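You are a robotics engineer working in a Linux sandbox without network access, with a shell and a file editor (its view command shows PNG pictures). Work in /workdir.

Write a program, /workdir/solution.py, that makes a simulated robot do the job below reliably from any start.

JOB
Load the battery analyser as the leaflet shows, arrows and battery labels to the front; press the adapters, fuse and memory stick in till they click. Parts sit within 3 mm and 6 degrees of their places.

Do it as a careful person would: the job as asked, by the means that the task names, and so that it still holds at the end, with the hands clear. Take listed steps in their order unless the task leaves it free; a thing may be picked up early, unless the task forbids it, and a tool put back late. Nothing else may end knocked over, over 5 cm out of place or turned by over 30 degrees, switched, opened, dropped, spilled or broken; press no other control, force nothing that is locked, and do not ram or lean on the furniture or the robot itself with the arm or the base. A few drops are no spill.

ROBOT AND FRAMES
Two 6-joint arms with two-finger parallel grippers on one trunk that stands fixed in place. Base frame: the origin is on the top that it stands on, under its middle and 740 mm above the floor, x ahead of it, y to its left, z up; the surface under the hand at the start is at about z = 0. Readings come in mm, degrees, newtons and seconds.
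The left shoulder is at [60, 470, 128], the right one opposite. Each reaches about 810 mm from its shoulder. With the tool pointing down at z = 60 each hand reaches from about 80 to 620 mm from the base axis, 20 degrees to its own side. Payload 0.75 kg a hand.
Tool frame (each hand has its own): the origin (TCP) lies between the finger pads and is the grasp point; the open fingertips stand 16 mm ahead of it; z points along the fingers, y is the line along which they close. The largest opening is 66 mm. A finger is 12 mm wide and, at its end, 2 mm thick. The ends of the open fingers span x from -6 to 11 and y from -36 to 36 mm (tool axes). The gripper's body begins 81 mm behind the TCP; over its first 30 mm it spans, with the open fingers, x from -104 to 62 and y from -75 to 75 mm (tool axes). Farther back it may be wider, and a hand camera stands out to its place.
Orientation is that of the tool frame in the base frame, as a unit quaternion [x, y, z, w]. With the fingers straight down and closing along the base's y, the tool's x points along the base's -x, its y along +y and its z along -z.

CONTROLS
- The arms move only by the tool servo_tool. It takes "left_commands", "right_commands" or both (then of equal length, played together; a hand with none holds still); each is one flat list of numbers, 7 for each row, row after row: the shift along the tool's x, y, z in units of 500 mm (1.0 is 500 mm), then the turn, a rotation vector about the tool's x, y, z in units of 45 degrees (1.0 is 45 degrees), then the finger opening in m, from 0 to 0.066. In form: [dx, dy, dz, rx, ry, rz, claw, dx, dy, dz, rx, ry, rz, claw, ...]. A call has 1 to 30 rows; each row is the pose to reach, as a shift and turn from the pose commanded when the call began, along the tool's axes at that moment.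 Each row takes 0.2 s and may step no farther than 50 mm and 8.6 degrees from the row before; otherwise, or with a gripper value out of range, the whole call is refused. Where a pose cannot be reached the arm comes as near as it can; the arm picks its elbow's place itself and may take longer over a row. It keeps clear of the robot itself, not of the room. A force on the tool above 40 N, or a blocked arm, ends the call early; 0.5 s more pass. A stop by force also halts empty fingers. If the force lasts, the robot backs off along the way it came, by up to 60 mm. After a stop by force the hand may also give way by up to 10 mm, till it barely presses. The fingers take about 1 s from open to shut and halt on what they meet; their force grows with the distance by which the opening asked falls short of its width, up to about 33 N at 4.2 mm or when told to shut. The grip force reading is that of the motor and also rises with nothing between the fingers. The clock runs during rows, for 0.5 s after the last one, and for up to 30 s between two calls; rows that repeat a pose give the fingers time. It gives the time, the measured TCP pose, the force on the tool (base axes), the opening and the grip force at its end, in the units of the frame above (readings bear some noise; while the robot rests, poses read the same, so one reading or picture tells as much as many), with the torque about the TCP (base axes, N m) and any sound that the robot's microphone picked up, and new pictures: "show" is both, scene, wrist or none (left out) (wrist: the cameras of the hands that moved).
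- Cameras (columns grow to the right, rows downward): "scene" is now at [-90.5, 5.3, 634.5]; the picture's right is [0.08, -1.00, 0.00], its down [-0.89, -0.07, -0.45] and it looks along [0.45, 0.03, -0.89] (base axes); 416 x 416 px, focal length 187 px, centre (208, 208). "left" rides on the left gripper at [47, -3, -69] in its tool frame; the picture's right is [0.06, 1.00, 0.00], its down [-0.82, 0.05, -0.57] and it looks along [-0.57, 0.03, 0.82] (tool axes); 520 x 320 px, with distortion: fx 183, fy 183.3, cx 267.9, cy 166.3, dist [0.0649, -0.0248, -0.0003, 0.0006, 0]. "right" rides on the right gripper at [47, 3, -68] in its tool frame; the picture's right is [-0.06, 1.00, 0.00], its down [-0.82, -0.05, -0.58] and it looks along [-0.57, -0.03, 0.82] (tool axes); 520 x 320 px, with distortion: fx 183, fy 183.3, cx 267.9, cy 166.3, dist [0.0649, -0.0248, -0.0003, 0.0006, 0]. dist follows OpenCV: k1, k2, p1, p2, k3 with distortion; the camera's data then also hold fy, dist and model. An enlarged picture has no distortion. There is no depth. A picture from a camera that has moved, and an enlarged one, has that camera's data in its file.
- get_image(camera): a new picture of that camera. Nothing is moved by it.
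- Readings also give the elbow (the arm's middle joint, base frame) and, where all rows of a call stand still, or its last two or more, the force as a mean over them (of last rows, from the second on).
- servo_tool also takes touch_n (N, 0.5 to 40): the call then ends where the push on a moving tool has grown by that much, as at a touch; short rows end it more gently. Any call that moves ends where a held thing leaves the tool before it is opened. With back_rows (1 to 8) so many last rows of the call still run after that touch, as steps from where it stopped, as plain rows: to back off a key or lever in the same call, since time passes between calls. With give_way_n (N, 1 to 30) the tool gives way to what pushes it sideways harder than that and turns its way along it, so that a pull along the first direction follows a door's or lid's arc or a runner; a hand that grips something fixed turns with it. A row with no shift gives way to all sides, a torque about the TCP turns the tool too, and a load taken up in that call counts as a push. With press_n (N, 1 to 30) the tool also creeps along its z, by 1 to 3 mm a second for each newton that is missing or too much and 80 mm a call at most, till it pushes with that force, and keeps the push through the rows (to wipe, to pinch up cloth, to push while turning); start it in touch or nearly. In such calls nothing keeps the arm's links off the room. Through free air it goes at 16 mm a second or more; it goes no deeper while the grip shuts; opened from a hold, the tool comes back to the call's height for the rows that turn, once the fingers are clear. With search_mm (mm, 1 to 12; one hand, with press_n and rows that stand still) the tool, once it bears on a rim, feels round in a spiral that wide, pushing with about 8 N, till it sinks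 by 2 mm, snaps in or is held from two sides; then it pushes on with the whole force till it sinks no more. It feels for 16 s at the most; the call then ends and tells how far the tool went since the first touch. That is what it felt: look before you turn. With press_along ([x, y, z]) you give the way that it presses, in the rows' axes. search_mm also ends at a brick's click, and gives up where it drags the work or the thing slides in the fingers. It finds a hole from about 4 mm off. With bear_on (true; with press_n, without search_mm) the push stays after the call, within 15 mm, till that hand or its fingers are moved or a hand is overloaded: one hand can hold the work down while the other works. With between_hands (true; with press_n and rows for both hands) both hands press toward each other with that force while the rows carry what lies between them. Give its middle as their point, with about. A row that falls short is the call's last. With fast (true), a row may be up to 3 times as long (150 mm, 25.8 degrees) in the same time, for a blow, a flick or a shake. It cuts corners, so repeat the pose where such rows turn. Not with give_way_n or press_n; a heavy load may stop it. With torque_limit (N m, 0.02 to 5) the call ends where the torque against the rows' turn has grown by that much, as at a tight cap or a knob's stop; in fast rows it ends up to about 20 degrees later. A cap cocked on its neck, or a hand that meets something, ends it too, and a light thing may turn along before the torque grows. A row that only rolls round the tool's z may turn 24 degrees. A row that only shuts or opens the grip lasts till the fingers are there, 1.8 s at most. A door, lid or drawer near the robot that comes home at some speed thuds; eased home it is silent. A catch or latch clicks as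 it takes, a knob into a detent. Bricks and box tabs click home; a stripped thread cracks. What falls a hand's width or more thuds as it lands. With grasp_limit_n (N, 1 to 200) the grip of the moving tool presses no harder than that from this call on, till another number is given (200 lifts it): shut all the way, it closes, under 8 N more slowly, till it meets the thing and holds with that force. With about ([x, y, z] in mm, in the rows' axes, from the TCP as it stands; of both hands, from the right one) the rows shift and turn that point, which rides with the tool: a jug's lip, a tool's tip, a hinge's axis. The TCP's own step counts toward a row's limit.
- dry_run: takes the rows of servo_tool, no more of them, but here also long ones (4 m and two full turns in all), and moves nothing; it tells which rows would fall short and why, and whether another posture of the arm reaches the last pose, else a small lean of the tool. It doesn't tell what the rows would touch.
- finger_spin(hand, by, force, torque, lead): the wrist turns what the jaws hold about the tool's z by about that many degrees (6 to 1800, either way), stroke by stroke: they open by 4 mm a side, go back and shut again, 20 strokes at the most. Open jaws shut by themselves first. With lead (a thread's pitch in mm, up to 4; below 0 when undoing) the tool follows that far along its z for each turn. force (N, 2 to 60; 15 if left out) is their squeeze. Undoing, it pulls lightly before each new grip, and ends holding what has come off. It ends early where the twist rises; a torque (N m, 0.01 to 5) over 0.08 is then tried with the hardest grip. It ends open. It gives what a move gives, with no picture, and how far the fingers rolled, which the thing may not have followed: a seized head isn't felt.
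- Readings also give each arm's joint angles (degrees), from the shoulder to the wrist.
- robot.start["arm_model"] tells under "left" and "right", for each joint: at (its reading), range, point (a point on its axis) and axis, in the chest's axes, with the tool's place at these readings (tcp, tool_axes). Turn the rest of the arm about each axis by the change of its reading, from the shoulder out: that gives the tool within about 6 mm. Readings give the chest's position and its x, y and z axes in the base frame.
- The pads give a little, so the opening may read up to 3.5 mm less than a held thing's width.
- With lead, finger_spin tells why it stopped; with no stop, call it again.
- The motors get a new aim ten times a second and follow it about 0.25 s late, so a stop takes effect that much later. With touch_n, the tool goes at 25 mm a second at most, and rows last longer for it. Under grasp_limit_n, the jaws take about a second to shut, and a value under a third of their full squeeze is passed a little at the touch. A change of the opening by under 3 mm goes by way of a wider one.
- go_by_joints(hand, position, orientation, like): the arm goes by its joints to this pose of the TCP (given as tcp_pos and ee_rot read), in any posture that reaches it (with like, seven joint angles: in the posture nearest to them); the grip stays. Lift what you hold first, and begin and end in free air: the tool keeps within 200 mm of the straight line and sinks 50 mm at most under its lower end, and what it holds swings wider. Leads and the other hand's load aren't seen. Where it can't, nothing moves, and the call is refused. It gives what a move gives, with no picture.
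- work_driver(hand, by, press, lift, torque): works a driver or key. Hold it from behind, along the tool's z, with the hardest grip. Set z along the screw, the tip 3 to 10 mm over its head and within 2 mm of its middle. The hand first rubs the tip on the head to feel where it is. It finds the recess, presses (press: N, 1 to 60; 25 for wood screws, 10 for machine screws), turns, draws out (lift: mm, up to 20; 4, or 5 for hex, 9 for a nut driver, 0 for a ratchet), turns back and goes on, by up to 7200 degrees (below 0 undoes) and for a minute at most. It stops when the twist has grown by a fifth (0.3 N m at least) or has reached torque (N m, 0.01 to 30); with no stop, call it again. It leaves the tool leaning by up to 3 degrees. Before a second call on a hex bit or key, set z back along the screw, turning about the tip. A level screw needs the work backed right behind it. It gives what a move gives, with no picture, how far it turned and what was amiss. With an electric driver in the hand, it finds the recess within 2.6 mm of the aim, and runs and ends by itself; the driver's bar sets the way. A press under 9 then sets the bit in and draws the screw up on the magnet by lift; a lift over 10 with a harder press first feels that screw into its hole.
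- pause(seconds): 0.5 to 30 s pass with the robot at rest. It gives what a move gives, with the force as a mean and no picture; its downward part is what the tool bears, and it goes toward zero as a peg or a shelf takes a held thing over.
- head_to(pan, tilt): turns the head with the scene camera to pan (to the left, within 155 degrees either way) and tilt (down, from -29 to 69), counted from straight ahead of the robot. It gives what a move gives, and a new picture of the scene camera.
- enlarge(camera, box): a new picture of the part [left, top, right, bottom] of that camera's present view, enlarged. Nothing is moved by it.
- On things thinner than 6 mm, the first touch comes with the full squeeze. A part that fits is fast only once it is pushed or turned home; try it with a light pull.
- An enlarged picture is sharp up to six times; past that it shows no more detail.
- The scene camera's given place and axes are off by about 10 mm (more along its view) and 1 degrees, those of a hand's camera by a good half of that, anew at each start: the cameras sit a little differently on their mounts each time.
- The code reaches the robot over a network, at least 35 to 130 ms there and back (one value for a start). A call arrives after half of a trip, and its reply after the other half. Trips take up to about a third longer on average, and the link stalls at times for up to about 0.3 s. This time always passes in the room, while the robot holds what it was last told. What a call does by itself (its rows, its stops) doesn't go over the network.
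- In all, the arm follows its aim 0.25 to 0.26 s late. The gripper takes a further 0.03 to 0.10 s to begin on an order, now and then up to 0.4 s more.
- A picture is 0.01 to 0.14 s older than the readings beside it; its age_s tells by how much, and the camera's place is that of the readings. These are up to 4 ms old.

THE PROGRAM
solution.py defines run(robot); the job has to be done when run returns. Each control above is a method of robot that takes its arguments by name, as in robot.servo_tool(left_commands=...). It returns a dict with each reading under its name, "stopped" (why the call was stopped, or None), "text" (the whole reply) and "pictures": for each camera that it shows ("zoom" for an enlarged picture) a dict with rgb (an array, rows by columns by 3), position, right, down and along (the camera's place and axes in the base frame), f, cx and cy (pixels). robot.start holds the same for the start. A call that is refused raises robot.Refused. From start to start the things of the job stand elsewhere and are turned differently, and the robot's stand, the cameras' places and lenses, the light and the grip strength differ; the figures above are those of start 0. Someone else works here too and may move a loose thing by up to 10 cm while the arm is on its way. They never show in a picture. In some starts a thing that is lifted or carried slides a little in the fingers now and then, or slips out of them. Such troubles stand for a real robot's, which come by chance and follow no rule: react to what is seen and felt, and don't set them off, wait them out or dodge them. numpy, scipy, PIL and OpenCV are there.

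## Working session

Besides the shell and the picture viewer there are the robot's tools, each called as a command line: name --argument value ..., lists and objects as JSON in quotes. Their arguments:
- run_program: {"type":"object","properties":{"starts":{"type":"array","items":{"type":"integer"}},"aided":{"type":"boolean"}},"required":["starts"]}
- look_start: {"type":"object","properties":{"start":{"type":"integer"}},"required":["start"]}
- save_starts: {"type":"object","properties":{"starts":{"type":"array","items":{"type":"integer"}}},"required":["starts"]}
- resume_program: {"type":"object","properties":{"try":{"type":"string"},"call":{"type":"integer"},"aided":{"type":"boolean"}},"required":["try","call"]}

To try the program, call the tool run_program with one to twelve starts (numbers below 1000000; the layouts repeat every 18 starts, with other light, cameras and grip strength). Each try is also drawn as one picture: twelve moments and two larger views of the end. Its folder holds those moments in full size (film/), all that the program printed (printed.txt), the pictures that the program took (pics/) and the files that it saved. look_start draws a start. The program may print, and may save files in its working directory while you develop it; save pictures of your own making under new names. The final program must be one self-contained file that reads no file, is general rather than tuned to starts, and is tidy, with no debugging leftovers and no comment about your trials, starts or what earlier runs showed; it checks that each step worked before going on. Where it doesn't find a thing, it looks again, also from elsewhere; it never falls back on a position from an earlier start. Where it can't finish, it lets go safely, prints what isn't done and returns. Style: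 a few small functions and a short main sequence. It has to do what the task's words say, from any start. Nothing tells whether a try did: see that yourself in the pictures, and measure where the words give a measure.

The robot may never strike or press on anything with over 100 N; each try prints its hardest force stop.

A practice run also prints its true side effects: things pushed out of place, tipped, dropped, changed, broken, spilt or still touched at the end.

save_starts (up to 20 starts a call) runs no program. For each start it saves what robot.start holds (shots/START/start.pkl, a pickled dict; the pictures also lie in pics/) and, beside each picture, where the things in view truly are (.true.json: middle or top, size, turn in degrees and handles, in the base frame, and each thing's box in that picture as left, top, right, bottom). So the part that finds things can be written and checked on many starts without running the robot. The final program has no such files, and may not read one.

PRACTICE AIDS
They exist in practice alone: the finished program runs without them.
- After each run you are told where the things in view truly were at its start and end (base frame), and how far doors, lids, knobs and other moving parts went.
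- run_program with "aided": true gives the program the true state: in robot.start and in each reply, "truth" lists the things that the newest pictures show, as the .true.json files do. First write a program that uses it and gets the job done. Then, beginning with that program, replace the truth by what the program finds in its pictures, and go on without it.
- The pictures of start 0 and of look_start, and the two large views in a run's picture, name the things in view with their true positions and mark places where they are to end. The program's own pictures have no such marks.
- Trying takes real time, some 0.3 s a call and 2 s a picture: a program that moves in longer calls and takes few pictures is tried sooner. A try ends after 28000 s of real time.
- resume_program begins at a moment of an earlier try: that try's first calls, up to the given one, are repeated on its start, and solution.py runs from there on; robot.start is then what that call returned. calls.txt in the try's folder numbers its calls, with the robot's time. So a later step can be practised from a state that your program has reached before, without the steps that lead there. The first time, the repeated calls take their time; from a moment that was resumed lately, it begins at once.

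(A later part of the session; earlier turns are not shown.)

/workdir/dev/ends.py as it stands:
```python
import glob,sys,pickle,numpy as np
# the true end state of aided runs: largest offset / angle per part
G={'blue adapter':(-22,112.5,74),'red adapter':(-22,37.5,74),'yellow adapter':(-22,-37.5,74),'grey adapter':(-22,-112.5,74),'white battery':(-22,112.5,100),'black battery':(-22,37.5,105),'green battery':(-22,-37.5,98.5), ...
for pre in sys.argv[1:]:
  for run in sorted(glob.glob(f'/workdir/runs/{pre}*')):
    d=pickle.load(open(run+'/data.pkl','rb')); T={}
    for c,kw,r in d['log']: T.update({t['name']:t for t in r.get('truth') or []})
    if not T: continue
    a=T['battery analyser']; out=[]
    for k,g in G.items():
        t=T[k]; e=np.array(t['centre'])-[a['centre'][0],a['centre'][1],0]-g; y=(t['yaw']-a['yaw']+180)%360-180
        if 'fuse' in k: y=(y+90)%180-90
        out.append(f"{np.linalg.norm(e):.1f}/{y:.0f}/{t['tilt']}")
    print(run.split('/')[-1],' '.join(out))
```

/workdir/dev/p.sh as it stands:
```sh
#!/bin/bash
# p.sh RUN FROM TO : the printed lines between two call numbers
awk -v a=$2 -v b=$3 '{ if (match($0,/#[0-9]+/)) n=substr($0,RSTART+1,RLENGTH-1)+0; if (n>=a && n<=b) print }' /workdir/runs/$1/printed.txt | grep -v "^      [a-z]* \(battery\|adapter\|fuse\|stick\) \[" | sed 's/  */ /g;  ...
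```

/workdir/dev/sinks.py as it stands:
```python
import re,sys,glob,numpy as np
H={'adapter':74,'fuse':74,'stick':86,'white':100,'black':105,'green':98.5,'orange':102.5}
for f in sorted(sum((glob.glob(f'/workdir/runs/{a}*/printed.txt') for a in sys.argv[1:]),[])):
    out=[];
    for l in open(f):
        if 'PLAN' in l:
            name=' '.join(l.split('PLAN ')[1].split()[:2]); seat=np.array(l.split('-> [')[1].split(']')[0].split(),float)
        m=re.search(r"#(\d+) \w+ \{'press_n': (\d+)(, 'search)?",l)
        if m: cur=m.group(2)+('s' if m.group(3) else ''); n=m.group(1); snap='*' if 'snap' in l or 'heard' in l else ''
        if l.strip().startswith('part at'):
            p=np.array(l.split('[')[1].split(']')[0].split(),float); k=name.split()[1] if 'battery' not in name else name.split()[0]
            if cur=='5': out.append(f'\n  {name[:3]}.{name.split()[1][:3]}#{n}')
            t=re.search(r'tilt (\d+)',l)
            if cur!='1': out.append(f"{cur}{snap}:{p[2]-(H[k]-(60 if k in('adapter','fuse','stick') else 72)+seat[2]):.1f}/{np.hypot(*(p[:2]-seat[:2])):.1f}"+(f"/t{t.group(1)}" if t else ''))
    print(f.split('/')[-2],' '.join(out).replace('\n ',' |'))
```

run_program --starts '[37,43]' --aided true

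```text
start 37: the program ran to its end; ended at 713 s after 551 calls; force stops 0; side effects: none; picture: runs/028_start37/film.png
truly, at the start (base frame, mm): white battery middle [267.0, -184.0, 36.0], turned -90.0 degrees; black battery middle [192.0, -269.0, 41.0], turned -90.0 degrees; green battery middle [267.0, -269.0, 35.0], turned -90.0 degrees; orange battery middle [192.0, -184.0, 39.0], turned -90.0 degrees; blue adapter middle [288.0, 361.0, 22.0], turned 33.0 degrees; red adapter middle [18.0, 270.0, 14.0], turned -68.0 degrees; yellow adapter middle [240.0, 476.0, 14.0], turned 154.0 degrees; grey adapter middle [392.0, 393.0, 21.0], turned 34.0 degrees; memory stick middle [342.0, -184.0, 34.0], turned -90.0 degrees; blade fuse middle [423.0, -340.0, 14.0], turned -161.0 degrees; battery analyser middle [267.0, 51.0, 40.0], turned -90.0 degrees; analyser leaflet middle [522.0, 33.0, 133.0], turned -92.0 degrees; analyser board middle [267.0, 51.0, 12.0], turned -90.0 degrees
truly, at the end (base frame, mm): white battery middle [246.0, 164.0, 100.0], turned -90.0 degrees; black battery middle [245.0, 90.0, 106.0], turned -90.0 degrees; green battery middle [245.0, 14.0, 99.0], turned -90.0 degrees; orange battery middle [245.0, -61.0, 103.0], turned -90.0 degrees; blue adapter middle [245.0, 164.0, 74.0], turned -90.0 degrees; red adapter middle [245.0, 89.0, 75.0], turned -90.0 degrees; yellow adapter middle [245.0, 14.0, 74.0], turned -90.0 degrees; grey adapter middle [245.0, -61.0, 74.0], turned -90.0 degrees; memory stick middle [316.0, -83.0, 86.0], turned -90.0 degrees; blade fuse middle [315.0, -34.0, 74.0], turned 90.0 degrees; battery analyser middle [267.0, 51.0, 40.0], turned -90.0 degrees
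                                                                                                                                                                                                                                                                                                                                                                                                                                                                                                                                                                                                                                                                                                                                                                                                                                                                                                                                                                                                                                                                                                                                                                                                                                                                                                                                                                                                                                                                                                                                                                                                                                                                                                                                                                                                                                                                                                                                                                                                                                                                                                                                                                                                                                                                                                                                                                                                                                                                                                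              
END calls 551 t 712 cpu 130 setbacks ['#79 it is not where it was seen'] not done []

start 43: the program ran to its end; ended at 645 s after 462 calls; force stops 0; side effects: none; picture: runs/028_start43/film.png
truly, at the start (base frame, mm): white battery middle [317.0, -234.0, 36.0], turned -90.0 degrees; black battery middle [242.0, -319.0, 41.0], turned -90.0 degrees; green battery middle [317.0, -319.0, 35.0], turned -90.0 degrees; orange battery middle [242.0, -234.0, 39.0], turned -90.0 degrees; blue adapter middle [178.0, 203.0, 19.0], turned 156.0 degrees; red adapter middle [425.0, 381.0, 20.0], turned -118.0 degrees; yellow adapter middle [172.0, 335.0, 19.0], turned -27.0 degrees; grey adapter middle [296.0, 283.0, 22.0], turned 76.0 degrees; memory stick middle [392.0, -234.0, 34.0], turned -90.0 degrees; blade fuse middle [487.0, -310.0, 14.0], turned -99.0 degrees; battery analyser middle [317.0, 1.0, 40.0], turned -90.0 degrees; analyser board middle [317.0, 1.0, 12.0], turned -90.0 degrees; analyser leaflet middle [569.0, 1.0, 133.0], turned -89.0 degrees
truly, at the end (base frame, mm): white battery middle [295.0, 114.0, 100.0], turned -90.0 degrees; black battery middle [296.0, 38.0, 105.0], turned -90.0 degrees; green battery middle [295.0, -37.0, 98.0], turned -90.0 degrees; orange battery middle [295.0, -111.0, 103.0], turned -90.0 degrees; blue adapter middle [295.0, 113.0, 74.0], turned -90.0 degrees; red adapter middle [295.0, 38.0, 74.0], turned -90.0 degrees; yellow adapter middle [295.0, -37.0, 74.0], turned -90.0 degrees; grey adapter middle [295.0, -112.0, 74.0], turned -90.0 degrees; memory stick middle [365.0, -134.0, 86.0], turned -90.0 degrees; blade fuse middle [365.0, -84.0, 74.0], turned -90.0 degrees
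                                                                                                                                                                                                                                                                                                                                                                                                                                                                                                                                                                                                                                                                                                                                                                                                                                                                                                                                                                                                                                                                                                                                                                                                                                                                                                                                                                                                                                                                                                                                                                                                                                                                                                                                                                                                                                                                                                                                                                                                                                                                                                                                                                                                                                                                                                                                                                                                                                                                                                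                                               
END calls 462 t 644 cpu 101 setbacks [] not done []
```

```bash
cd /workdir; python3 dev/ends.py 028; python3 dev/sinks.py 028; grep -h "calibrate\|mount" runs/028*/printed.txt | cut -c1-190; dev/p.sh 028_start37 70 100 200;  dev/p.sh 025_start52 145 165 200
```

```text
028_start37 0.5/0/0 1.1/0/1 0.5/0/0 0.5/0/0 1.1/0/0 1.8/0/1 0.7/0/0 0.7/0/0 0.0/0/0 1.4/0/2
028_start43 0.5/0/0 0.5/0/0 0.5/0/0 0.5/0/0 0.5/0/0 1.1/0/0 0.7/0/0 0.7/0/0 0.0/0/0 0.0/0/1
028_start37  | blu.ada#67 5:5.4/0.8/t1 10:3.5/0.5/t1 14*:-0.4/0.4/t1  | red.ada#129 5:5.8/0.3/t0 10*:0.9/0.4/t1  | yel.ada#186 5:5.4/0.5/t1 10:1.3/1.0/t2 14*:-1.0/0.5/t0  | gre.ada#240 5:5.0/0.4/t0 10*:-0.2/0.2/t0  | whi.bat#308 5:12.9/2.9/t1 9s:-2.6/2.1/t0  | bla.bat#360 5:13.7/0.8/t1 9s:-0.3/3.8/t3  | gre.bat#412 5:3.0/0.4/t1  | ora.bat#462 5:-0.9/1.7/t2  | bla.fus#499 5:5.1/0.6/t1 10:3.3/0.5/t1 14*:-1.1/0.2/t0  | mem.sti#534 5:4.8/0.6/t1 10*:-0.6/1.4/t2
028_start43  | blu.ada#71 5:5.9/0.3/t1 10:2.9/0.2/t1 14*:-0.1/0.1/t1  | red.ada#119 5:5.4/0.4/t1 10*:0.5/0.4/t1  | yel.ada#176 5:4.8/0.3/t1 10*:0.0/0.0/t1  | gre.ada#211 5:5.0/0.4/t1 10*:-0.3/0.4/t1  | whi.bat#250 5:-0.7/1.8/t1  | bla.bat#299 5:0.0/1.1/t0  | gre.bat#336 5:-1.3/0.7/t1  | ora.bat#373 5:-1.2/1.4/t1  | bla.fus#408 5:4.4/0.3/t0 10:1.5/0.2/t1 14*:-0.9/0.1/t0  | mem.sti#445 5:4.0/0.3/t1 10*:-1.5/0.3/t1
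#4 mount a0.97 True
#8 mount a0.97 True
#21 calibrate left a0.90 a0.90 a0.79 a0.79 a0.83 a0.83 a0.87 [-208.9  411.1  127.3   -1.3    0.4    0.1    6.2    0.1    0.6] [ 43.   -1.8 -68.9 -28.6 -26.   83.1]
#31 calibrate right a0.86 a0.86 a0.78 a0.78 a0.79 a0.79 a0.87 [-203.1 -519.2  127.5    0.3    0.    -0.3   -1.1    1.8    3.8] [ 51.7   1.6 -61.8 -26.4 -28.7  90.1]
#4 mount a0.97 True
#8 mount a0.95 True
#21 calibrate left a0.91 a0.90 a0.83 a0.83 a0.78 a0.78 a0.87 [-250.8  471.1  127.6    0.2   -0.1    0.    -1.1    1.5    0.8] [ 32.1  -8.1 -50.6 -28.9 -26.5  82.9]
#31 calibrate right a0.88 a0.88 a0.76 a0.76 a0.81 a0.81 a0.87 [-264.  -471.5  127.4    0.4    0.3   -0.3   -1.2   -1.7    0.3] [ 50.9   0.5 -66.2 -26.5 -28.4  90.1]
 #70 left {'press_n': 1} F [-3.2, 6.3, -0.5] w 39.0 []
 part at [-22.3 112.9 73.8 0.2 -0.4 0.1] true [-22. 112. 74. 0.] tilt 1
 #74 look_at a0.80 .94/156 [-22. 113.1 74.6 0.6 -0.9 0. ] true [-22. 112. 74. 0.] tilt 0
#76 t=122 PLAN red adapter left w 40.0 z [-0.0, -0.0, -1.0] -> [-22. 37.5 60. 0. 0. 0. ] z [-0.0, -0.0, -1.0] q [-62. 16. 95. -6. 69. 26.]
 #79 look_at a0.96 .00/187 b.00/187 .00/95 .00/95 .00/187 b.04/78 b.03/76 .04/80 .04/80 .04/80 .04/80 .04/79 .00/187 [-250.6 218.5 15.8 -0. 0.2 21.9] true [-264. 135. 14. 17.] tilt 0
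red adapter: it is not where it was seen
#90 follow a0.88 [0. 0. 0. 0. 0. 0.]
#90 t=138 survey a0.88 .88/77 .00/104 b.12/82 .84/74 .85/62 .70/45 .77/63 .71/39 .82/52 .74/25 .76/16 b.80/109 b.80/110 .80/61 .81/61 .61/110 .78/109 .79/109
#93 t=138 PLAN red adapter left w 40.0 z [-0.0, -0.0, -1.0] -> [-22. 37.5 60. 0. 0. 0. ] z [-0.0, -0.0, -1.0] q [-62. 16. 95. -6. 69. 26.]
 #97 look_at a0.93 .94/187 b.94/187 .88/95 .88/95 .70/187 .94/187 [-265.1 134.5 15.4 -0.4 -0.2 17.4] true [-264. 135. 14. 17.] tilt 0
END calls 551 t 712 cpu 130 setbacks ['#79 it is not where it was seen'] not done []
 #147 look_at a0.80 .97/162 [-22.2 -37.3 73.8 -0.7 0.7 -0.3] true [-22. -38. 74. 0.] tilt 0
#147 t=217 PLAN grey adapter left w 40.0 z [0.05, 0.14, -0.99] -> [-22. -112.5 60. 0. 0. 0. ] z [-0.0, -0.26, -0.97] q [-76. 43. 52. -3. 69. 11.]
 #151 look_at a0.95 .01/198 b.04/197 .02/112 .02/112 .01/198 b.17/93 b.17/93 .10/159 .10/159 .17/93 .17/93 .18/93 [131.9 302.3 20.7 11.8 5.3 117.7] true [170. 263. 14. 110.] tilt 0
grey adapter: it is not where it was seen
END calls 598 t 670 cpu 155 setbacks ['#151 it is not where it was seen'] not done []
```

run_program --starts '[54,56,58,67,68,69,70,71,55,65,61,63]' --aided true

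```text
start 54: the program ran to its end; ended at 690 s after 536 calls; force stops 0; side effects: none; picture: runs/029_start54/film.png
truly, at the start (base frame, mm): white battery middle [317.0, -234.0, 36.0], turned -90.0 degrees; black battery middle [242.0, -319.0, 41.0], turned -90.0 degrees; green battery middle [317.0, -319.0, 35.0], turned -90.0 degrees; orange battery middle [242.0, -234.0, 39.0], turned -90.0 degrees; blue adapter middle [86.0, 76.0, 14.0], turned 77.0 degrees; red adapter middle [247.0, 254.0, 22.0], turned -40.0 degrees; yellow adapter middle [194.0, 357.0, 22.0], turned -142.0 degrees; grey adapter middle [310.0, 425.0, 14.0], turned -169.0 degrees; memory stick middle [392.0, -234.0, 34.0], turned -90.0 degrees; blade fuse middle [464.0, -331.0, 5.0], turned -92.0 degrees; battery analyser middle [317.0, 1.0, 40.0], turned -90.0 degrees; analyser board middle [317.0, 1.0, 12.0], turned -90.0 degrees; analyser leaflet middle [556.0, 27.0, 133.0], turned -92.0 degrees
truly, at the end (base frame, mm): white battery middle [296.0, 113.0, 100.0], turned -90.0 degrees; black battery middle [295.0, 39.0, 105.0], turned -90.0 degrees; green battery middle [295.0, -36.0, 98.0], turned -90.0 degrees; orange battery middle [295.0, -111.0, 102.0], turned -90.0 degrees; blue adapter middle [295.0, 113.0, 74.0], turned -90.0 degrees; red adapter middle [295.0, 38.0, 74.0], turned -90.0 degrees; yellow adapter middle [295.0, -37.0, 74.0], turned -90.0 degrees; grey adapter middle [295.0, -112.0, 74.0], turned -90.0 degrees; memory stick middle [365.0, -134.0, 86.0], turned -91.0 degrees; blade fuse middle [365.0, -84.0, 74.0], turned -90.0 degrees
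                                                                                                                                                                                                                                                                                                                                                                                                                                                                                                                                                                                                                                                                                                                                                                                                                                                                                                                                                                                                                                                                                                                                                                                                                                                                                                                                                                                                                                                                                                                                                                                                                                                                                                                                                                                                                                                                                                                                                                                                                                                                                                                                                                                                                                                                                                                                                                                                                                                                                                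                                               
END calls 536 t 689 cpu 149 setbacks [] not done []

start 56: the program ran to its end; ended at 638 s after 488 calls; force stops 0; side effects: none; picture: runs/029_start56/film.png
truly, at the start (base frame, mm): white battery middle [367.0, -184.0, 36.0], turned -90.0 degrees; black battery middle [292.0, -269.0, 41.0], turned -90.0 degrees; green battery middle [367.0, -269.0, 35.0], turned -90.0 degrees; orange battery middle [292.0, -184.0, 39.0], turned -90.0 degrees; blue adapter middle [196.0, 458.0, 14.0], turned 136.0 degrees; red adapter middle [362.0, 340.0, 22.0], turned 120.0 degrees; yellow adapter middle [422.0, 490.0, 14.0], turned -173.0 degrees; grey adapter middle [220.0, 218.0, 18.0], turned -147.0 degrees; memory stick middle [442.0, -184.0, 34.0], turned -90.0 degrees; blade fuse middle [160.0, -18.0, 14.0], turned 135.0 degrees; battery analyser middle [367.0, 51.0, 40.0], turned -90.0 degrees; analyser board middle [367.0, 51.0, 12.0], turned -90.0 degrees; analyser leaflet middle [612.0, 33.0, 133.0], turned -89.0 degrees
truly, at the end (base frame, mm): white battery middle [346.0, 164.0, 100.0], turned -90.0 degrees; black battery middle [345.0, 89.0, 105.0], turned -90.0 degrees; green battery middle [345.0, 14.0, 98.0], turned -90.0 degrees; orange battery middle [345.0, -61.0, 102.0], turned -90.0 degrees; blue adapter middle [345.0, 163.0, 74.0], turned -90.0 degrees; red adapter middle [345.0, 88.0, 74.0], turned -90.0 degrees; yellow adapter middle [345.0, 13.0, 74.0], turned -90.0 degrees; grey adapter middle [345.0, -62.0, 74.0], turned -90.0 degrees; memory stick middle [415.0, -84.0, 86.0], turned -89.0 degrees; blade fuse middle [416.0, -34.0, 74.0], turned -90.0 degrees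; battery analyser middle [367.0, 51.0, 40.0], turned -90.0 degrees
                                                                                                                                                                                                                                                                                                                                                                                                                                                                                                                                                                                                                                                                                                                                                                                                                                                                                                                                                                                                                                                                                                                                                                                                                                                                                                                                                                                                                                                                                                                                                                                                                                                                                                                                                                                                                                                                                                                                                                                                                                                                                                                                                                                                                                                                                                                                                                                                                            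                                                                                                                   
END calls 488 t 638 cpu 131 setbacks [] not done []

start 58: the program ran to its end; ended at 710 s after 566 calls; force stops 1, the hardest at 40 N; side effects: none; picture: runs/029_start58/film.png
truly, at the start (base frame, mm): white battery middle [217.0, -234.0, 36.0], turned -90.0 degrees; black battery middle [142.0, -319.0, 41.0], turned -90.0 degrees; green battery middle [217.0, -319.0, 35.0], turned -90.0 degrees; orange battery middle [142.0, -234.0, 39.0], turned -90.0 degrees; blue adapter middle [351.0, 323.0, 20.0], turned -66.0 degrees; red adapter middle [207.0, 387.0, 19.0], turned -8.0 degrees; yellow adapter middle [151.0, 264.0, 22.0], turned -46.0 degrees; grey adapter middle [88.0, 162.0, 20.0], turned 65.0 degrees; memory stick middle [292.0, -234.0, 34.0], turned -90.0 degrees; blade fuse middle [80.0, -256.0, 5.0], turned 79.0 degrees; analyser leaflet middle [469.0, -33.0, 133.0], turned -88.0 degrees; battery analyser middle [217.0, 1.0, 40.0], turned -90.0 degrees; analyser board middle [217.0, 1.0, 12.0], turned -90.0 degrees
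truly, at the end (base frame, mm): white battery middle [195.0, 114.0, 100.0], turned -90.0 degrees; black battery middle [195.0, 39.0, 105.0], turned -90.0 degrees; green battery middle [195.0, -36.0, 99.0], turned -90.0 degrees; orange battery middle [195.0, -112.0, 103.0], turned -90.0 degrees; blue adapter middle [195.0, 113.0, 74.0], turned -90.0 degrees; red adapter middle [195.0, 38.0, 74.0], turned -90.0 degrees; yellow adapter middle [195.0, -37.0, 74.0], turned -90.0 degrees; grey adapter middle [195.0, -112.0, 74.0], turned -90.0 degrees; memory stick middle [265.0, -134.0, 86.0], turned -91.0 degrees; blade fuse middle [265.0, -84.0, 74.0], turned 89.0 degrees
                                                                                                                                                                                                                                                                                                                                                                                                                                                                                                                                                                                                                                                                                                                                                                                                                                                                                                                                                                                                                                                                                                                                                                                                                                                                                                                                                                                                                                                                                                                                                                                                                                                                                                                                                                                      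                                                                                                                                                                                                                                                                                                                                                                                                                                                                                                                                                                                                                                                                                                                                                         
END calls 566 t 709 cpu 165 setbacks [] not done []

start 67: the program ran to its end; ended at 761 s after 546 calls; force stops 0; side effects: none; picture: runs/029_start67/film.png
truly, at the start (base frame, mm): white battery middle [367.0, -184.0, 36.0], turned -90.0 degrees; black battery middle [292.0, -269.0, 41.0], turned -90.0 degrees; green battery middle [367.0, -269.0, 35.0], turned -90.0 degrees; orange battery middle [292.0, -184.0, 39.0], turned -90.0 degrees; blue adapter middle [239.0, 210.0, 20.0], turned 2.0 degrees; red adapter middle [228.0, 359.0, 19.0], turned -64.0 degrees; yellow adapter middle [362.0, 276.0, 22.0], turned -66.0 degrees; grey adapter middle [454.0, 313.0, 22.0], turned -152.0 degrees; memory stick middle [442.0, -184.0, 34.0], turned -90.0 degrees; blade fuse middle [484.0, -16.0, 22.0], turned -54.0 degrees; battery analyser middle [367.0, 51.0, 40.0], turned -90.0 degrees; analyser board middle [367.0, 51.0, 12.0], turned -90.0 degrees; analyser leaflet middle [613.0, 76.0, 133.0], turned -91.0 degrees
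truly, at the end (base frame, mm): white battery middle [345.0, 163.0, 100.0], turned -90.0 degrees; black battery middle [345.0, 88.0, 105.0], turned -90.0 degrees; green battery middle [345.0, 13.0, 99.0], turned -90.0 degrees; orange battery middle [345.0, -62.0, 102.0], turned -90.0 degrees; blue adapter middle [345.0, 163.0, 74.0], turned -90.0 degrees; red adapter middle [345.0, 88.0, 74.0], turned -90.0 degrees; yellow adapter middle [345.0, 13.0, 74.0], turned -90.0 degrees; grey adapter middle [345.0, -62.0, 74.0], turned -90.0 degrees; memory stick middle [416.0, -84.0, 86.0], turned -90.0 degrees; blade fuse middle [415.0, -35.0, 74.0], turned -89.0 degrees; battery analyser middle [367.0, 50.0, 40.0], turned -90.0 degrees
                                                                                                                                                                                                                                                                                                                                                                                                                                                                                                                                                                                                                                                                                                                                                                                                                                                                                                                                                                                                                                                                                                                                                                                                                                                                                                                                                                                                                                                                                                                                                                                                                                                                                                                       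                                                                                                                                                                                                                                                                                                                                                                                                                                                                                                                                                                                                                                                                                                                                                                                                                        
END calls 546 t 760 cpu 151 setbacks [] not done []

start 68: the program ran to its end; ended at 786 s after 773 calls; force stops 0; side effects: none; picture: runs/029_start68/film.png
truly, at the start (base frame, mm): white battery middle [367.0, -184.0, 36.0], turned -90.0 degrees; black battery middle [292.0, -269.0, 41.0], turned -90.0 degrees; green battery middle [367.0, -269.0, 35.0], turned -90.0 degrees; orange battery middle [292.0, -184.0, 39.0], turned -90.0 degrees; blue adapter middle [276.0, 448.0, 18.0], turned 17.0 degrees; red adapter middle [430.0, 385.0, 22.0], turned -37.0 degrees; yellow adapter middle [93.0, 115.0, 14.0], turned -116.0 degrees; grey adapter middle [465.0, 266.0, 22.0], turned 100.0 degrees; memory stick middle [442.0, -184.0, 34.0], turned -90.0 degrees; blade fuse middle [508.0, -228.0, 5.0], turned -108.0 degrees; battery analyser middle [367.0, 51.0, 40.0], turned -90.0 degrees; analyser board middle [367.0, 51.0, 12.0], turned -90.0 degrees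; analyser leaflet middle [610.0, 45.0, 133.0], turned -90.0 degrees
truly, at the end (base frame, mm): white battery middle [345.0, 163.0, 100.0], turned -90.0 degrees; black battery middle [345.0, 88.0, 105.0], turned -90.0 degrees; green battery middle [345.0, 13.0, 98.0], turned -90.0 degrees; orange battery middle [345.0, -62.0, 102.0], turned -90.0 degrees; blue adapter middle [345.0, 163.0, 74.0], turned -90.0 degrees; red adapter middle [345.0, 88.0, 74.0], turned -90.0 degrees; yellow adapter middle [345.0, 13.0, 74.0], turned -90.0 degrees; grey adapter middle [345.0, -62.0, 74.0], turned -90.0 degrees; memory stick middle [415.0, -84.0, 86.0], turned -90.0 degrees; blade fuse middle [415.0, -35.0, 75.0], turned -90.0 degrees; battery analyser middle [367.0, 51.0, 40.0], turned -90.0 degrees
                                                                                                                                                                                                                                                                                                                                                                                                                                                                                                                                                                                                                                                                                                                                                                                                                                                                                                                                                                                                                                                                                                                                                                                                                                                                                                                                                                                                                                                                                                                                                                                                                                                  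                                                                                                                                                                                                                                                                                                                                                                                                                                                                                                                                                                                                                                                                                                                                                                                                                                                                                             
END calls 773 t 786 cpu 229 setbacks [] not done []

start 69: the program ran to its end; ended at 734 s after 569 calls; force stops 0; side effects: none; picture: runs/029_start69/film.png
truly, at the start (base frame, mm): white battery middle [217.0, -234.0, 36.0], turned -90.0 degrees; black battery middle [142.0, -319.0, 41.0], turned -90.0 degrees; green battery middle [217.0, -319.0, 35.0], turned -90.0 degrees; orange battery middle [142.0, -234.0, 39.0], turned -90.0 degrees; blue adapter middle [113.0, 321.0, 22.0], turned 5.0 degrees; red adapter middle [221.0, 424.0, 14.0], turned 126.0 degrees; yellow adapter middle [358.0, 320.0, 18.0], turned -78.0 degrees; grey adapter middle [81.0, 173.0, 19.0], turned 171.0 degrees; memory stick middle [292.0, -234.0, 34.0], turned -90.0 degrees; blade fuse middle [331.0, -315.0, 22.0], turned -64.0 degrees; analyser leaflet middle [476.0, 22.0, 133.0], turned -92.0 degrees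; battery analyser middle [217.0, 1.0, 40.0], turned -90.0 degrees; analyser board middle [217.0, 1.0, 12.0], turned -90.0 degrees
truly, at the end (base frame, mm): white battery middle [195.0, 113.0, 100.0], turned -90.0 degrees; black battery middle [195.0, 38.0, 105.0], turned -90.0 degrees; green battery middle [195.0, -37.0, 98.0], turned -90.0 degrees; orange battery middle [195.0, -112.0, 102.0], turned -90.0 degrees; blue adapter middle [195.0, 113.0, 74.0], turned -90.0 degrees; red adapter middle [195.0, 38.0, 74.0], turned -90.0 degrees; yellow adapter middle [195.0, -37.0, 74.0], turned -90.0 degrees; grey adapter middle [195.0, -112.0, 74.0], turned -90.0 degrees; memory stick middle [265.0, -135.0, 86.0], turned -90.0 degrees; blade fuse middle [265.0, -84.0, 74.0], turned 91.0 degrees
                                                                                                                                                                                                                                                                                                                                                                                                                                                                                                                                                                                                                                                                                                                                                                                                                                                                                                                                                                                                                                                                                                                                                                                                                                                                                                                                                                                                                                                                                                                                                                                                                                                   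                                                                                                                                                                                                                                                                                                                                                                                                                                                                                                                                                                                                                                                                                                                                                                                                                                                                    
END calls 569 t 733 cpu 163 setbacks ['#106 it does not go in'] not done []

start 70: the program ran to its end; ended at 628 s after 472 calls; force stops 0; side effects: none; picture: runs/029_start70/film.png
truly, at the start (base frame, mm): white battery middle [217.0, -234.0, 36.0], turned -90.0 degrees; black battery middle [142.0, -319.0, 41.0], turned -90.0 degrees; green battery middle [217.0, -319.0, 35.0], turned -90.0 degrees; orange battery middle [142.0, -234.0, 39.0], turned -90.0 degrees; blue adapter middle [102.0, 211.0, 22.0], turned -171.0 degrees; red adapter middle [227.0, 416.0, 14.0], turned -119.0 degrees; yellow adapter middle [219.0, 258.0, 22.0], turned -99.0 degrees; grey adapter middle [350.0, 303.0, 20.0], turned 29.0 degrees; memory stick middle [292.0, -234.0, 34.0], turned -90.0 degrees; blade fuse middle [-30.0, -181.0, 14.0], turned -83.0 degrees; analyser leaflet middle [465.0, 5.0, 133.0], turned -90.0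 degrees; battery analyser middle [217.0, 1.0, 40.0], turned -90.0 degrees; analyser board middle [217.0, 1.0, 12.0], turned -90.0 degrees
truly, at the end (base frame, mm): white battery middle [195.0, 114.0, 100.0], turned -90.0 degrees; black battery middle [195.0, 38.0, 105.0], turned -90.0 degrees; green battery middle [195.0, -37.0, 99.0], turned -90.0 degrees; orange battery middle [195.0, -112.0, 102.0], turned -90.0 degrees; blue adapter middle [195.0, 113.0, 74.0], turned -90.0 degrees; red adapter middle [195.0, 38.0, 74.0], turned -90.0 degrees; yellow adapter middle [195.0, -37.0, 74.0], turned -90.0 degrees; grey adapter middle [195.0, -112.0, 74.0], turned -89.0 degrees; memory stick middle [265.0, -134.0, 86.0], turned -90.0 degrees; blade fuse middle [265.0, -84.0, 74.0], turned 90.0 degrees
                                                                                                                                                                                                                                                                                                                                                                                                                                                                                                                                                                                                                                                                                                                                                                                                                                                                                                                                                                                                                                                                                                                                                                                                                                                                                                                                                                                                                                                                                                                                                                                                                                           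                                                                                                                                                                                                                                                                                                                                                                                                                                                                                                                                                                                                                                                                                                                                                                                                                                                                                                    
END calls 472 t 627 cpu 139 setbacks [] not done []

start 71: the program ran to its end; ended at 845 s after 655 calls; force stops 0; side effects: none; picture: runs/029_start71/film.png
truly, at the start (base frame, mm): white battery middle [217.0, -234.0, 36.0], turned -90.0 degrees; black battery middle [142.0, -319.0, 41.0], turned -90.0 degrees; green battery middle [217.0, -319.0, 35.0], turned -90.0 degrees; orange battery middle [142.0, -234.0, 39.0], turned -90.0 degrees; blue adapter middle [290.0, 211.0, 22.0], turned 103.0 degrees; red adapter middle [194.0, 293.0, 22.0], turned 71.0 degrees; yellow adapter middle [70.0, 153.0, 18.0], turned 155.0 degrees; grey adapter middle [325.0, 381.0, 20.0], turned -148.0 degrees; memory stick middle [292.0, -234.0, 34.0], turned -90.0 degrees; blade fuse middle [370.0, -306.0, 15.0], turned -174.0 degrees; analyser leaflet middle [464.0, -27.0, 133.0], turned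 -94.0 degrees; battery analyser middle [217.0, 1.0, 40.0], turned -90.0 degrees; analyser board middle [217.0, 1.0, 12.0], turned -90.0 degrees
truly, at the end (base frame, mm): white battery middle [194.0, 113.0, 101.0], turned -90.0 degrees; black battery middle [195.0, 38.0, 105.0], turned -90.0 degrees; green battery middle [195.0, -36.0, 98.0], turned -90.0 degrees; orange battery middle [195.0, -111.0, 102.0], turned -90.0 degrees; blue adapter middle [195.0, 113.0, 75.0], turned -90.0 degrees; red adapter middle [195.0, 38.0, 74.0], turned -90.0 degrees; yellow adapter middle [195.0, -37.0, 74.0], turned -90.0 degrees; grey adapter middle [195.0, -112.0, 74.0], turned -90.0 degrees; memory stick middle [265.0, -134.0, 86.0], turned -90.0 degrees; blade fuse middle [265.0, -84.0, 74.0], turned -91.0 degrees
                                                                                                                                                                                                                                                                                                                                                                                                                                                                                                                                                                                                                                                                                                                                                                                                                                                                                                                                                                                                                                                                                                                                                                                                                                                                                                                                                                                                                                                                                                                                                                                                                                    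                                                                                                                                                                                                                                                                                                                                                                                                                                                                                                                                                                                                                                                                                                                                                                                                                                                                                                           
END calls 655 t 845 cpu 198 setbacks [] not done []

start 55: the program ran to its end; ended at 878 s after 623 calls; force stops 0; side effects: none; picture: runs/029_start55/film.png
truly, at the start (base frame, mm): white battery middle [267.0, -184.0, 36.0], turned -90.0 degrees; black battery middle [192.0, -269.0, 41.0], turned -90.0 degrees; green battery middle [267.0, -269.0, 35.0], turned -90.0 degrees; orange battery middle [192.0, -184.0, 39.0], turned -90.0 degrees; blue adapter middle [288.0, 361.0, 22.0], turned 33.0 degrees; red adapter middle [18.0, 270.0, 14.0], turned -68.0 degrees; yellow adapter middle [240.0, 476.0, 14.0], turned 154.0 degrees; grey adapter middle [392.0, 393.0, 21.0], turned 34.0 degrees; memory stick middle [342.0, -184.0, 34.0], turned -90.0 degrees; blade fuse middle [423.0, -340.0, 14.0], turned -161.0 degrees; battery analyser middle [267.0, 51.0, 40.0], turned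 -90.0 degrees; analyser leaflet middle [522.0, 32.0, 133.0], turned -92.0 degrees; analyser board middle [267.0, 51.0, 12.0], turned -90.0 degrees
truly, at the end (base frame, mm): white battery middle [245.0, 164.0, 100.0], turned -90.0 degrees; black battery middle [245.0, 89.0, 105.0], turned -90.0 degrees; green battery middle [246.0, 14.0, 98.0], turned -90.0 degrees; orange battery middle [245.0, -61.0, 103.0], turned -90.0 degrees; blue adapter middle [245.0, 164.0, 74.0], turned -90.0 degrees; red adapter middle [245.0, 89.0, 74.0], turned -90.0 degrees; yellow adapter middle [245.0, 14.0, 74.0], turned -90.0 degrees; grey adapter middle [245.0, -61.0, 74.0], turned -90.0 degrees; memory stick middle [316.0, -83.0, 86.0], turned -90.0 degrees
                                                                                                                                                                                                                                                                                                                                                                                                                                                                                                                                                                                                                                                                                                                                                                                                                                                                                                                                                                                                                                                                                                                                                                                                                                                                                                                                                                                                                                                                                                                                                                                                                                                                                                    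                                                                                                                                                                                                                                                                                                                                                                                                                                                                                                                                                                                                                                                                                                                                                                                                                                           
END calls 623 t 878 cpu 149 setbacks [] not done []

start 65: the program ran to its end; ended at 919 s after 610 calls; force stops 0; side effects: none; picture: runs/029_start65/film.png
truly, at the start (base frame, mm): white battery middle [267.0, -184.0, 36.0], turned -90.0 degrees; black battery middle [192.0, -269.0, 41.0], turned -90.0 degrees; green battery middle [267.0, -269.0, 35.0], turned -90.0 degrees; orange battery middle [192.0, -184.0, 39.0], turned -90.0 degrees; blue adapter middle [142.0, 208.0, 21.0], turned -36.0 degrees; red adapter middle [379.0, 413.0, 22.0], turned 7.0 degrees; yellow adapter middle [392.0, 337.0, 21.0], turned -140.0 degrees; grey adapter middle [210.0, 379.0, 22.0], turned 151.0 degrees; memory stick middle [342.0, -184.0, 34.0], turned -90.0 degrees; blade fuse middle [312.0, -377.0, 14.0], turned -59.0 degrees; battery analyser middle [267.0, 51.0, 40.0], turned -90.0 degrees; analyser leaflet middle [507.0, 36.0, 133.0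], turned -91.0 degrees; analyser board middle [267.0, 51.0, 12.0], turned -90.0 degrees
truly, at the end (base frame, mm): white battery middle [246.0, 164.0, 100.0], turned -90.0 degrees; black battery middle [246.0, 91.0, 107.0], turned -90.0 degrees; green battery middle [245.0, 14.0, 99.0], turned -90.0 degrees; orange battery middle [245.0, -60.0, 103.0], turned -90.0 degrees; blue adapter middle [245.0, 164.0, 74.0], turned -90.0 degrees; red adapter middle [246.0, 90.0, 76.0], turned -90.0 degrees; yellow adapter middle [245.0, 14.0, 74.0], turned -90.0 degrees; grey adapter middle [246.0, -61.0, 74.0], turned -90.0 degrees; memory stick middle [316.0, -83.0, 86.0], turned -90.0 degrees; blade fuse middle [316.0, -33.0, 74.0], turned -91.0 degrees
                                                                                                                                                                                                                                                                                                                                                                                                                                                                                                                                                                                                                                                                                                                                                                                                                                                                                                                                                                                                                                                                                                                                                                                                                                                                                                                                                                                                                                                                                                                                                                                                                                                                                                 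                                                                                                                                                                                                                                                                                                                                                                                                                                                                                                                                                                                                                                                                                                                                                                                  
END calls 610 t 918 cpu 203 setbacks ['#130 it is not where it was seen', '#375 it does not go in'] not done []

start 61: the program ran to its end; ended at 678 s after 472 calls; force stops 0; side effects: none; picture: runs/029_start61/film.png
truly, at the start (base frame, mm): white battery middle [317.0, -234.0, 36.0], turned -90.0 degrees; black battery middle [242.0, -319.0, 41.0], turned -90.0 degrees; green battery middle [317.0, -319.0, 35.0], turned -90.0 degrees; orange battery middle [242.0, -234.0, 39.0], turned -90.0 degrees; blue adapter middle [178.0, 203.0, 19.0], turned 156.0 degrees; red adapter middle [425.0, 381.0, 20.0], turned -118.0 degrees; yellow adapter middle [172.0, 335.0, 19.0], turned -27.0 degrees; grey adapter middle [296.0, 283.0, 22.0], turned 76.0 degrees; memory stick middle [392.0, -234.0, 34.0], turned -90.0 degrees; blade fuse middle [487.0, -310.0, 14.0], turned -99.0 degrees; battery analyser middle [317.0, 1.0, 40.0], turned -90.0 degrees; analyser board middle [317.0, 1.0, 12.0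], turned -90.0 degrees; analyser leaflet middle [569.0, 1.0, 133.0], turned -89.0 degrees
truly, at the end (base frame, mm): white battery middle [295.0, 113.0, 100.0], turned -90.0 degrees; black battery middle [296.0, 37.0, 105.0], turned -90.0 degrees; green battery middle [295.0, -37.0, 98.0], turned -90.0 degrees; orange battery middle [295.0, -112.0, 102.0], turned -90.0 degrees; blue adapter middle [295.0, 113.0, 74.0], turned -90.0 degrees; red adapter middle [295.0, 38.0, 74.0], turned -90.0 degrees; yellow adapter middle [295.0, -37.0, 74.0], turned -90.0 degrees; grey adapter middle [295.0, -112.0, 74.0], turned -90.0 degrees; memory stick middle [365.0, -134.0, 86.0], turned -90.0 degrees; blade fuse middle [365.0, -85.0, 74.0], turned -90.0 degrees
                                                                                                                                                                                                                                                                                                                                                                                                                                                                                                                                                                                                                                                                                                                                                                                                                                                                                                                                                                                                                                                                                                                                                                                                                                                                                                                                                                                                                                                                                                                                                                                                                                                                                          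                                                                                                                                                                                                                                                                                                                                                                                                                                                                                                                                                                                                                                                                                                                                                                                                                                                     
END calls 472 t 677 cpu 132 setbacks [] not done []

start 63: the program ran to its end; ended at 723 s after 531 calls; force stops 0; side effects: none; picture: runs/029_start63/film.png
truly, at the start (base frame, mm): white battery middle [317.0, -234.0, 36.0], turned -90.0 degrees; black battery middle [242.0, -319.0, 41.0], turned -90.0 degrees; green battery middle [317.0, -319.0, 35.0], turned -90.0 degrees; orange battery middle [242.0, -234.0, 39.0], turned -90.0 degrees; blue adapter middle [336.0, 339.0, 22.0], turned -11.0 degrees; red adapter middle [383.0, 427.0, 14.0], turned 146.0 degrees; yellow adapter middle [222.0, 233.0, 22.0], turned 99.0 degrees; grey adapter middle [421.0, 327.0, 22.0], turned -71.0 degrees; memory stick middle [392.0, -234.0, 34.0], turned -90.0 degrees; blade fuse middle [264.0, -386.0, 14.0], turned 130.0 degrees; battery analyser middle [317.0, 1.0, 40.0], turned -90.0 degrees; analyser board middle [317.0, 1.0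, 12.0], turned -90.0 degrees; analyser leaflet middle [571.0, 27.0, 133.0], turned -91.0 degrees
truly, at the end (base frame, mm): white battery middle [296.0, 114.0, 100.0], turned -90.0 degrees; black battery middle [296.0, 39.0, 105.0], turned -90.0 degrees; green battery middle [295.0, -36.0, 99.0], turned -90.0 degrees; orange battery middle [296.0, -111.0, 102.0], turned -90.0 degrees; blue adapter middle [295.0, 114.0, 74.0], turned -90.0 degrees; red adapter middle [295.0, 39.0, 74.0], turned -90.0 degrees; yellow adapter middle [295.0, -36.0, 74.0], turned -90.0 degrees; grey adapter middle [295.0, -111.0, 74.0], turned -90.0 degrees; memory stick middle [366.0, -133.0, 86.0], turned -90.0 degrees; blade fuse middle [366.0, -84.0, 74.0], turned 90.0 degrees
                                                                                                                                                                                                                                                                                                                                                                                                                                                                                                                                                                                                                                                                                                                                                                                                                                                                                                                                                                                                                                                                                                                                                                                                                                                                                                                                                                                                                                                                                                                                                                                                                                                                                    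                                                                                                                                                                                                                                                                                                                                                                                                                                                                                                                                                                                                                                                                                                                                                                                                                                                           
END calls 531 t 722 cpu 137 setbacks [] not done []
```

```bash
cd /workdir; python3 dev/ends.py 029; python3 dev/sinks.py 029 | sed 's/  | /|/g' | grep -o "^029_start[0-9]*\|...\.bat[^|]*" | tr '\n' ' ' | sed 's/029_/\n/g'; echo; grep -h "heard: .*pop" runs/029*/printed.txt;  grep -h "force" runs/029_start58/printed.txt | cut -c1-200
```

```text
029_start54 0.5/0/1 0.5/0/0 0.5/0/0 0.5/0/0 1.1/0/1 0.5/0/0 0.7/0/0 0.7/0/0 0.0/0/1 0.0/-1/1
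029_start55 0.5/0/0 0.5/0/0 0.5/0/0 0.5/0/0 0.5/0/0 0.5/0/0 1.2/0/0 0.7/0/0 1.0/-1/1 1.4/0/1
029_start56 0.5/0/0 0.5/0/0 0.5/0/0 0.5/0/0 1.1/0/0 0.5/0/0 0.7/0/0 0.7/0/0 1.0/0/1 0.0/1/2
029_start58 0.5/0/0 0.5/0/0 0.5/0/0 0.5/0/0 0.5/0/0 0.5/0/0 0.7/0/0 0.7/0/0 0.0/-1/1 0.0/-1/0
029_start61 0.5/0/0 0.5/0/0 0.5/0/0 0.5/0/0 0.5/0/0 1.1/0/0 0.7/0/0 0.7/0/0 0.0/0/0 1.0/0/1
029_start63 0.5/0/0 0.5/0/0 0.5/0/0 0.5/0/0 1.1/0/0 1.1/0/0 0.7/0/0 1.2/0/0 1.0/0/1 1.4/0/3
029_start65 0.5/0/0 2.3/0/3 0.5/0/0 1.1/0/0 1.1/0/0 2.7/0/3 0.7/0/0 0.7/0/0 1.0/-1/1 1.0/0/1
029_start67 0.5/0/0 0.5/0/0 0.5/0/0 0.5/0/0 0.5/0/0 0.5/0/0 0.7/0/0 0.7/0/0 0.0/1/0 1.4/0/1
029_start68 0.5/0/0 0.5/0/0 0.5/0/0 0.5/0/0 0.5/0/0 0.5/0/0 0.7/0/0 0.7/0/0 1.4/0/1 0.0/0/0
029_start69 0.5/0/1 0.5/0/0 0.5/0/0 0.5/0/0 0.5/0/1 0.5/0/0 0.7/0/0 0.7/0/0 0.0/1/1 1.0/0/1
029_start70 0.5/0/0 0.5/0/0 0.5/0/0 0.5/1/0 0.5/0/0 0.5/0/0 0.7/0/0 0.7/0/0 0.0/0/1 0.0/0/0
029_start71 1.1/0/2 0.5/0/0 0.5/0/0 0.5/0/0 1.5/0/2 0.5/0/0 0.7/0/0 0.7/0/0 0.0/-1/1 0.0/0/1

start54 whi.bat#243 5:-1.5/2.1/t1 bla.bat#288 5:-1.1/1.2/t1 gre.bat#326 5:-1.1/1.1/t1 ora.bat#363 5:-1.9/1.2/t0 
start55 whi.bat#339 5:13.7/1.6/t2 9s:-0.7/1.9/t1 bla.bat#402 5:13.8/2.6/t1 9s:-1.9/2.3/t1 gre.bat#461 5:13.4/0.4/t1 9s:-1.6/1.3/t1 ora.bat#501 5:2.4/0.2/t1 
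start56 whi.bat#277 5:-1.5/2.2/t1 bla.bat#317 5:-0.8/1.3/t2 gre.bat#353 5:-1.2/1.2/t2 ora.bat#390 5:-1.5/1.2/t1 
start58 whi.bat#242 5:-1.0/1.1/t1 bla.bat#301 5:1.4/0.4/t1 gre.bat#356 5:0.1/0.3/t1 ora.bat#393 5:-1.0/0.9/t0 
start61 whi.bat#221 5:-1.7/1.2/t0 bla.bat#280 5:9.1/1.0/t0 9s:-2.2/1.3/t2 gre.bat#340 5:-1.2/0.9/t1 ora.bat#383 5:-1.6/1.0/t0 
start63 whi.bat#265 5:13.2/2.5/t1 9s:-1.7/2.3/t1 bla.bat#316 5:-1.5/1.0/t0 gre.bat#364 5:-1.6/0.8/t1 ora.bat#411 5:-1.5/0.9/t1 
start65 whi.bat#276 5:12.8/2.4/t1 9s:-1.4/2.1/t1 bla.bat#369 5:15.2/6.2/t1 9s:8.4/4.9/t16 bla.bat#405 5:3.7/0.8/t1 gre.bat#453 5:0.1/0.2/t1 ora.bat#516 5:-1.5/0.7/t1 
start67 whi.bat#289 5:-1.3/0.8/t1 bla.bat#339 5:-1.9/1.2/t1 gre.bat#376 5:-0.6/0.6/t1 ora.bat#415 5:-1.3/0.8/t0 
start68 whi.bat#211 5:-1.5/1.3/t2 bla.bat#246 5:-0.5/0.7/t1 gre.bat#283 5:-1.4/0.7/t1 ora.bat#321 5:-1.1/0.9/t1 
start69 whi.bat#306 5:-1.2/0.9/t1 bla.bat#378 5:1.2/0.5/t1 gre.bat#433 5:-1.3/0.5/t0 ora.bat#479 5:-0.8/0.6/t0 
start70 whi.bat#222 5:12.3/1.0/t1 9s:-1.5/1.8/t0 bla.bat#288 5:-1.1/0.6/t1 gre.bat#344 5:-0.5/0.3/t1 ora.bat#381 5:-0.6/0.4/t1 
start71 whi.bat#272 5:7.8/0.2/t1 9s:-1.8/1.8/t2 bla.bat#329 5:-1.5/0.7/t1 gre.bat#426 5:0.0/0.9/t1 ora.bat#477 5:3.4/0.4/t0 
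   #445 right {} F [0.5, -0.9, -0.2] w 28.2 ): the force on the tool passed its limit at 40 N (the readings are from []
```

```bash
cd /workdir; dev/p.sh 029_start65 325 440 180
```

```text
 #328 in_hand a0.81 .79/165 b.80/165 [-22.9 39.4 122.7 0.1 0.5 -0.2] true [-23. 40. 123. 0.] tilt 1 w 4.7
 settle x6 [-1.4 0.7 -1.1]
 #338 in_hand a0.82 .74/161 b.74/161 [-23.7 37.6 121.6 -0.1 0.1 0.1] true [-23. 38. 122. 0.] tilt 1 w 4.7
 settle x6 [-0.1 1.3 -0.1]
 #348 in_hand a0.83 .80/164 b.81/163 [-22. 39.3 127.5 -0.3 0. -0.1] true [-22. 40. 127. 0.] tilt 0 w 4.7
 settle x6 [0.2 0.4 -0.4]
 #358 in_hand a0.81 .82/163 b.82/164 [-21.7 37.8 124.5 0.7 -0.2 0.4] true [-21. 38. 125. 0.] tilt 0 w 4.7
 settle x6 [-0.8 2.8 2.2]
 #368 in_hand a0.82 .84/162 b.85/161 [-22.7 40.5 127.3 -0.3 -0.2 -0.3] true [-22. 41. 127. 0.] tilt 0 w 4.7
 #369 right {'press_n': 5} F [3.2, 8.7, 14.4] w 4.7 []
 part at [-21.7 43.7 120.2 0.9 -0.2 -0.3] true [-21. 44. 121. 0.] tilt 1
 #370 right {'press_n': 9, 'search_mm': 3} F [-1.0, -7.9, 6.0] w 4.7 ['the right tool went since the first touch: [-1.0, -2.1, -6.7]']
 part at [-22.4 42.4 113.4 1.5 -0.7 -2.2] true [-22. 48. 117. -1.] tilt 16
 #371 right {'press_n': 1} F [-3.4, -10.8, 4.7] w 4.7 []
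 part at [-22.6 41.8 113.4 1.2 -0.7 -2.1] true [-22. 48. 117. -1.] tilt 16
 #375 in_hand a0.72 .29/116 b.69/117 [-22. 47.1 115.7 14.8 -0.9 -2.6] true [-22. 48. 117. -1.] tilt 16 w 4.7
black battery: it does not go in
#387 follow a0.86 [0. 0. 0. 0. 0. 0.]
#387 t=629 survey a0.86 .69/57 .85/87 .92/84 .85/80 .69/51 .74/39 .82/53 .74/24 .76/17
 black battery None
#387 t=629 PLAN black battery right w 5.7 z [0.0, -0.0, -1.0] -> [-22. 37.5 72. 0. 0. 0. ] z [-0.01, 0.19, -0.98] q [71. 44. 39. 3. 84. -19.]
 #395 in_hand a0.74 .82/133 b.81/133 [-23.2 36.1 138.7 0.5 -0.4 -0.3] true [-23. 36. 139. 1.] tilt 1 w 4.7
 settle x5 [-0.2 0.1 0.4]
 #404 in_hand a0.77 .78/128 b.78/129 [-22. 37.5 125.9 0.6 0.5 0.4] true [-22. 38. 126. 1.] tilt 1 w 4.7
 #405 right {'press_n': 5} F [6.6, 19.8, 10.5] w 4.7 []
 part at [-21.2 37.5 108.7 1.3 0.2 0.1] true [-21. 38. 108. 1.] tilt 1
 #406 right {'press_n': 1} F [7.2, 20.0, 9.5] w 4.7 []
 part at [-21.2 37.5 108.6 1.3 0.2 0.1] true [-21. 38. 108. 1.] tilt 1
 #410 in_hand a0.73 .59/69 b.59/72 [-21.4 37.6 108.6 0.5 0.7 0.3] true [-21. 38. 108. 1.] tilt 1 w 4.7
 #414 look_at a0.73 .69/74 [-21.8 37.5 105.2 -0.1 0.7 0.5] true [-21. 39. 107. 0.] tilt 3
#424 t=666 PLAN green battery right w 34.0 z [-0.09, 0.0, -1.0] -> [-22. -37.5 72. 0. 0. 0. ] z [-0.09, 0.0, -1.0] q [68. 36. 56. 4. 88. 68.]
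 #428 look_at a0.64 .85/70 [-0.1 -319.6 34.2 -0.2 -0.5 0.2] true [0. -320. 35. 0.] tilt 0
 #433 look_at a0.63 .87/78 .87/78 [-0.5 -319.2 34.4 0.2 0. 0.1] true [0. -320. 35. 0.] tilt 0
#438 t=694 PLAN green battery right w 33.7 z [-0.09, 0.0, -1.0] -> [-22. -37.5 72. 0. 0. 0. ] z [-0.09, 0.0, -1.0] q [68. 36. 56. 3. 88. 69.]
```

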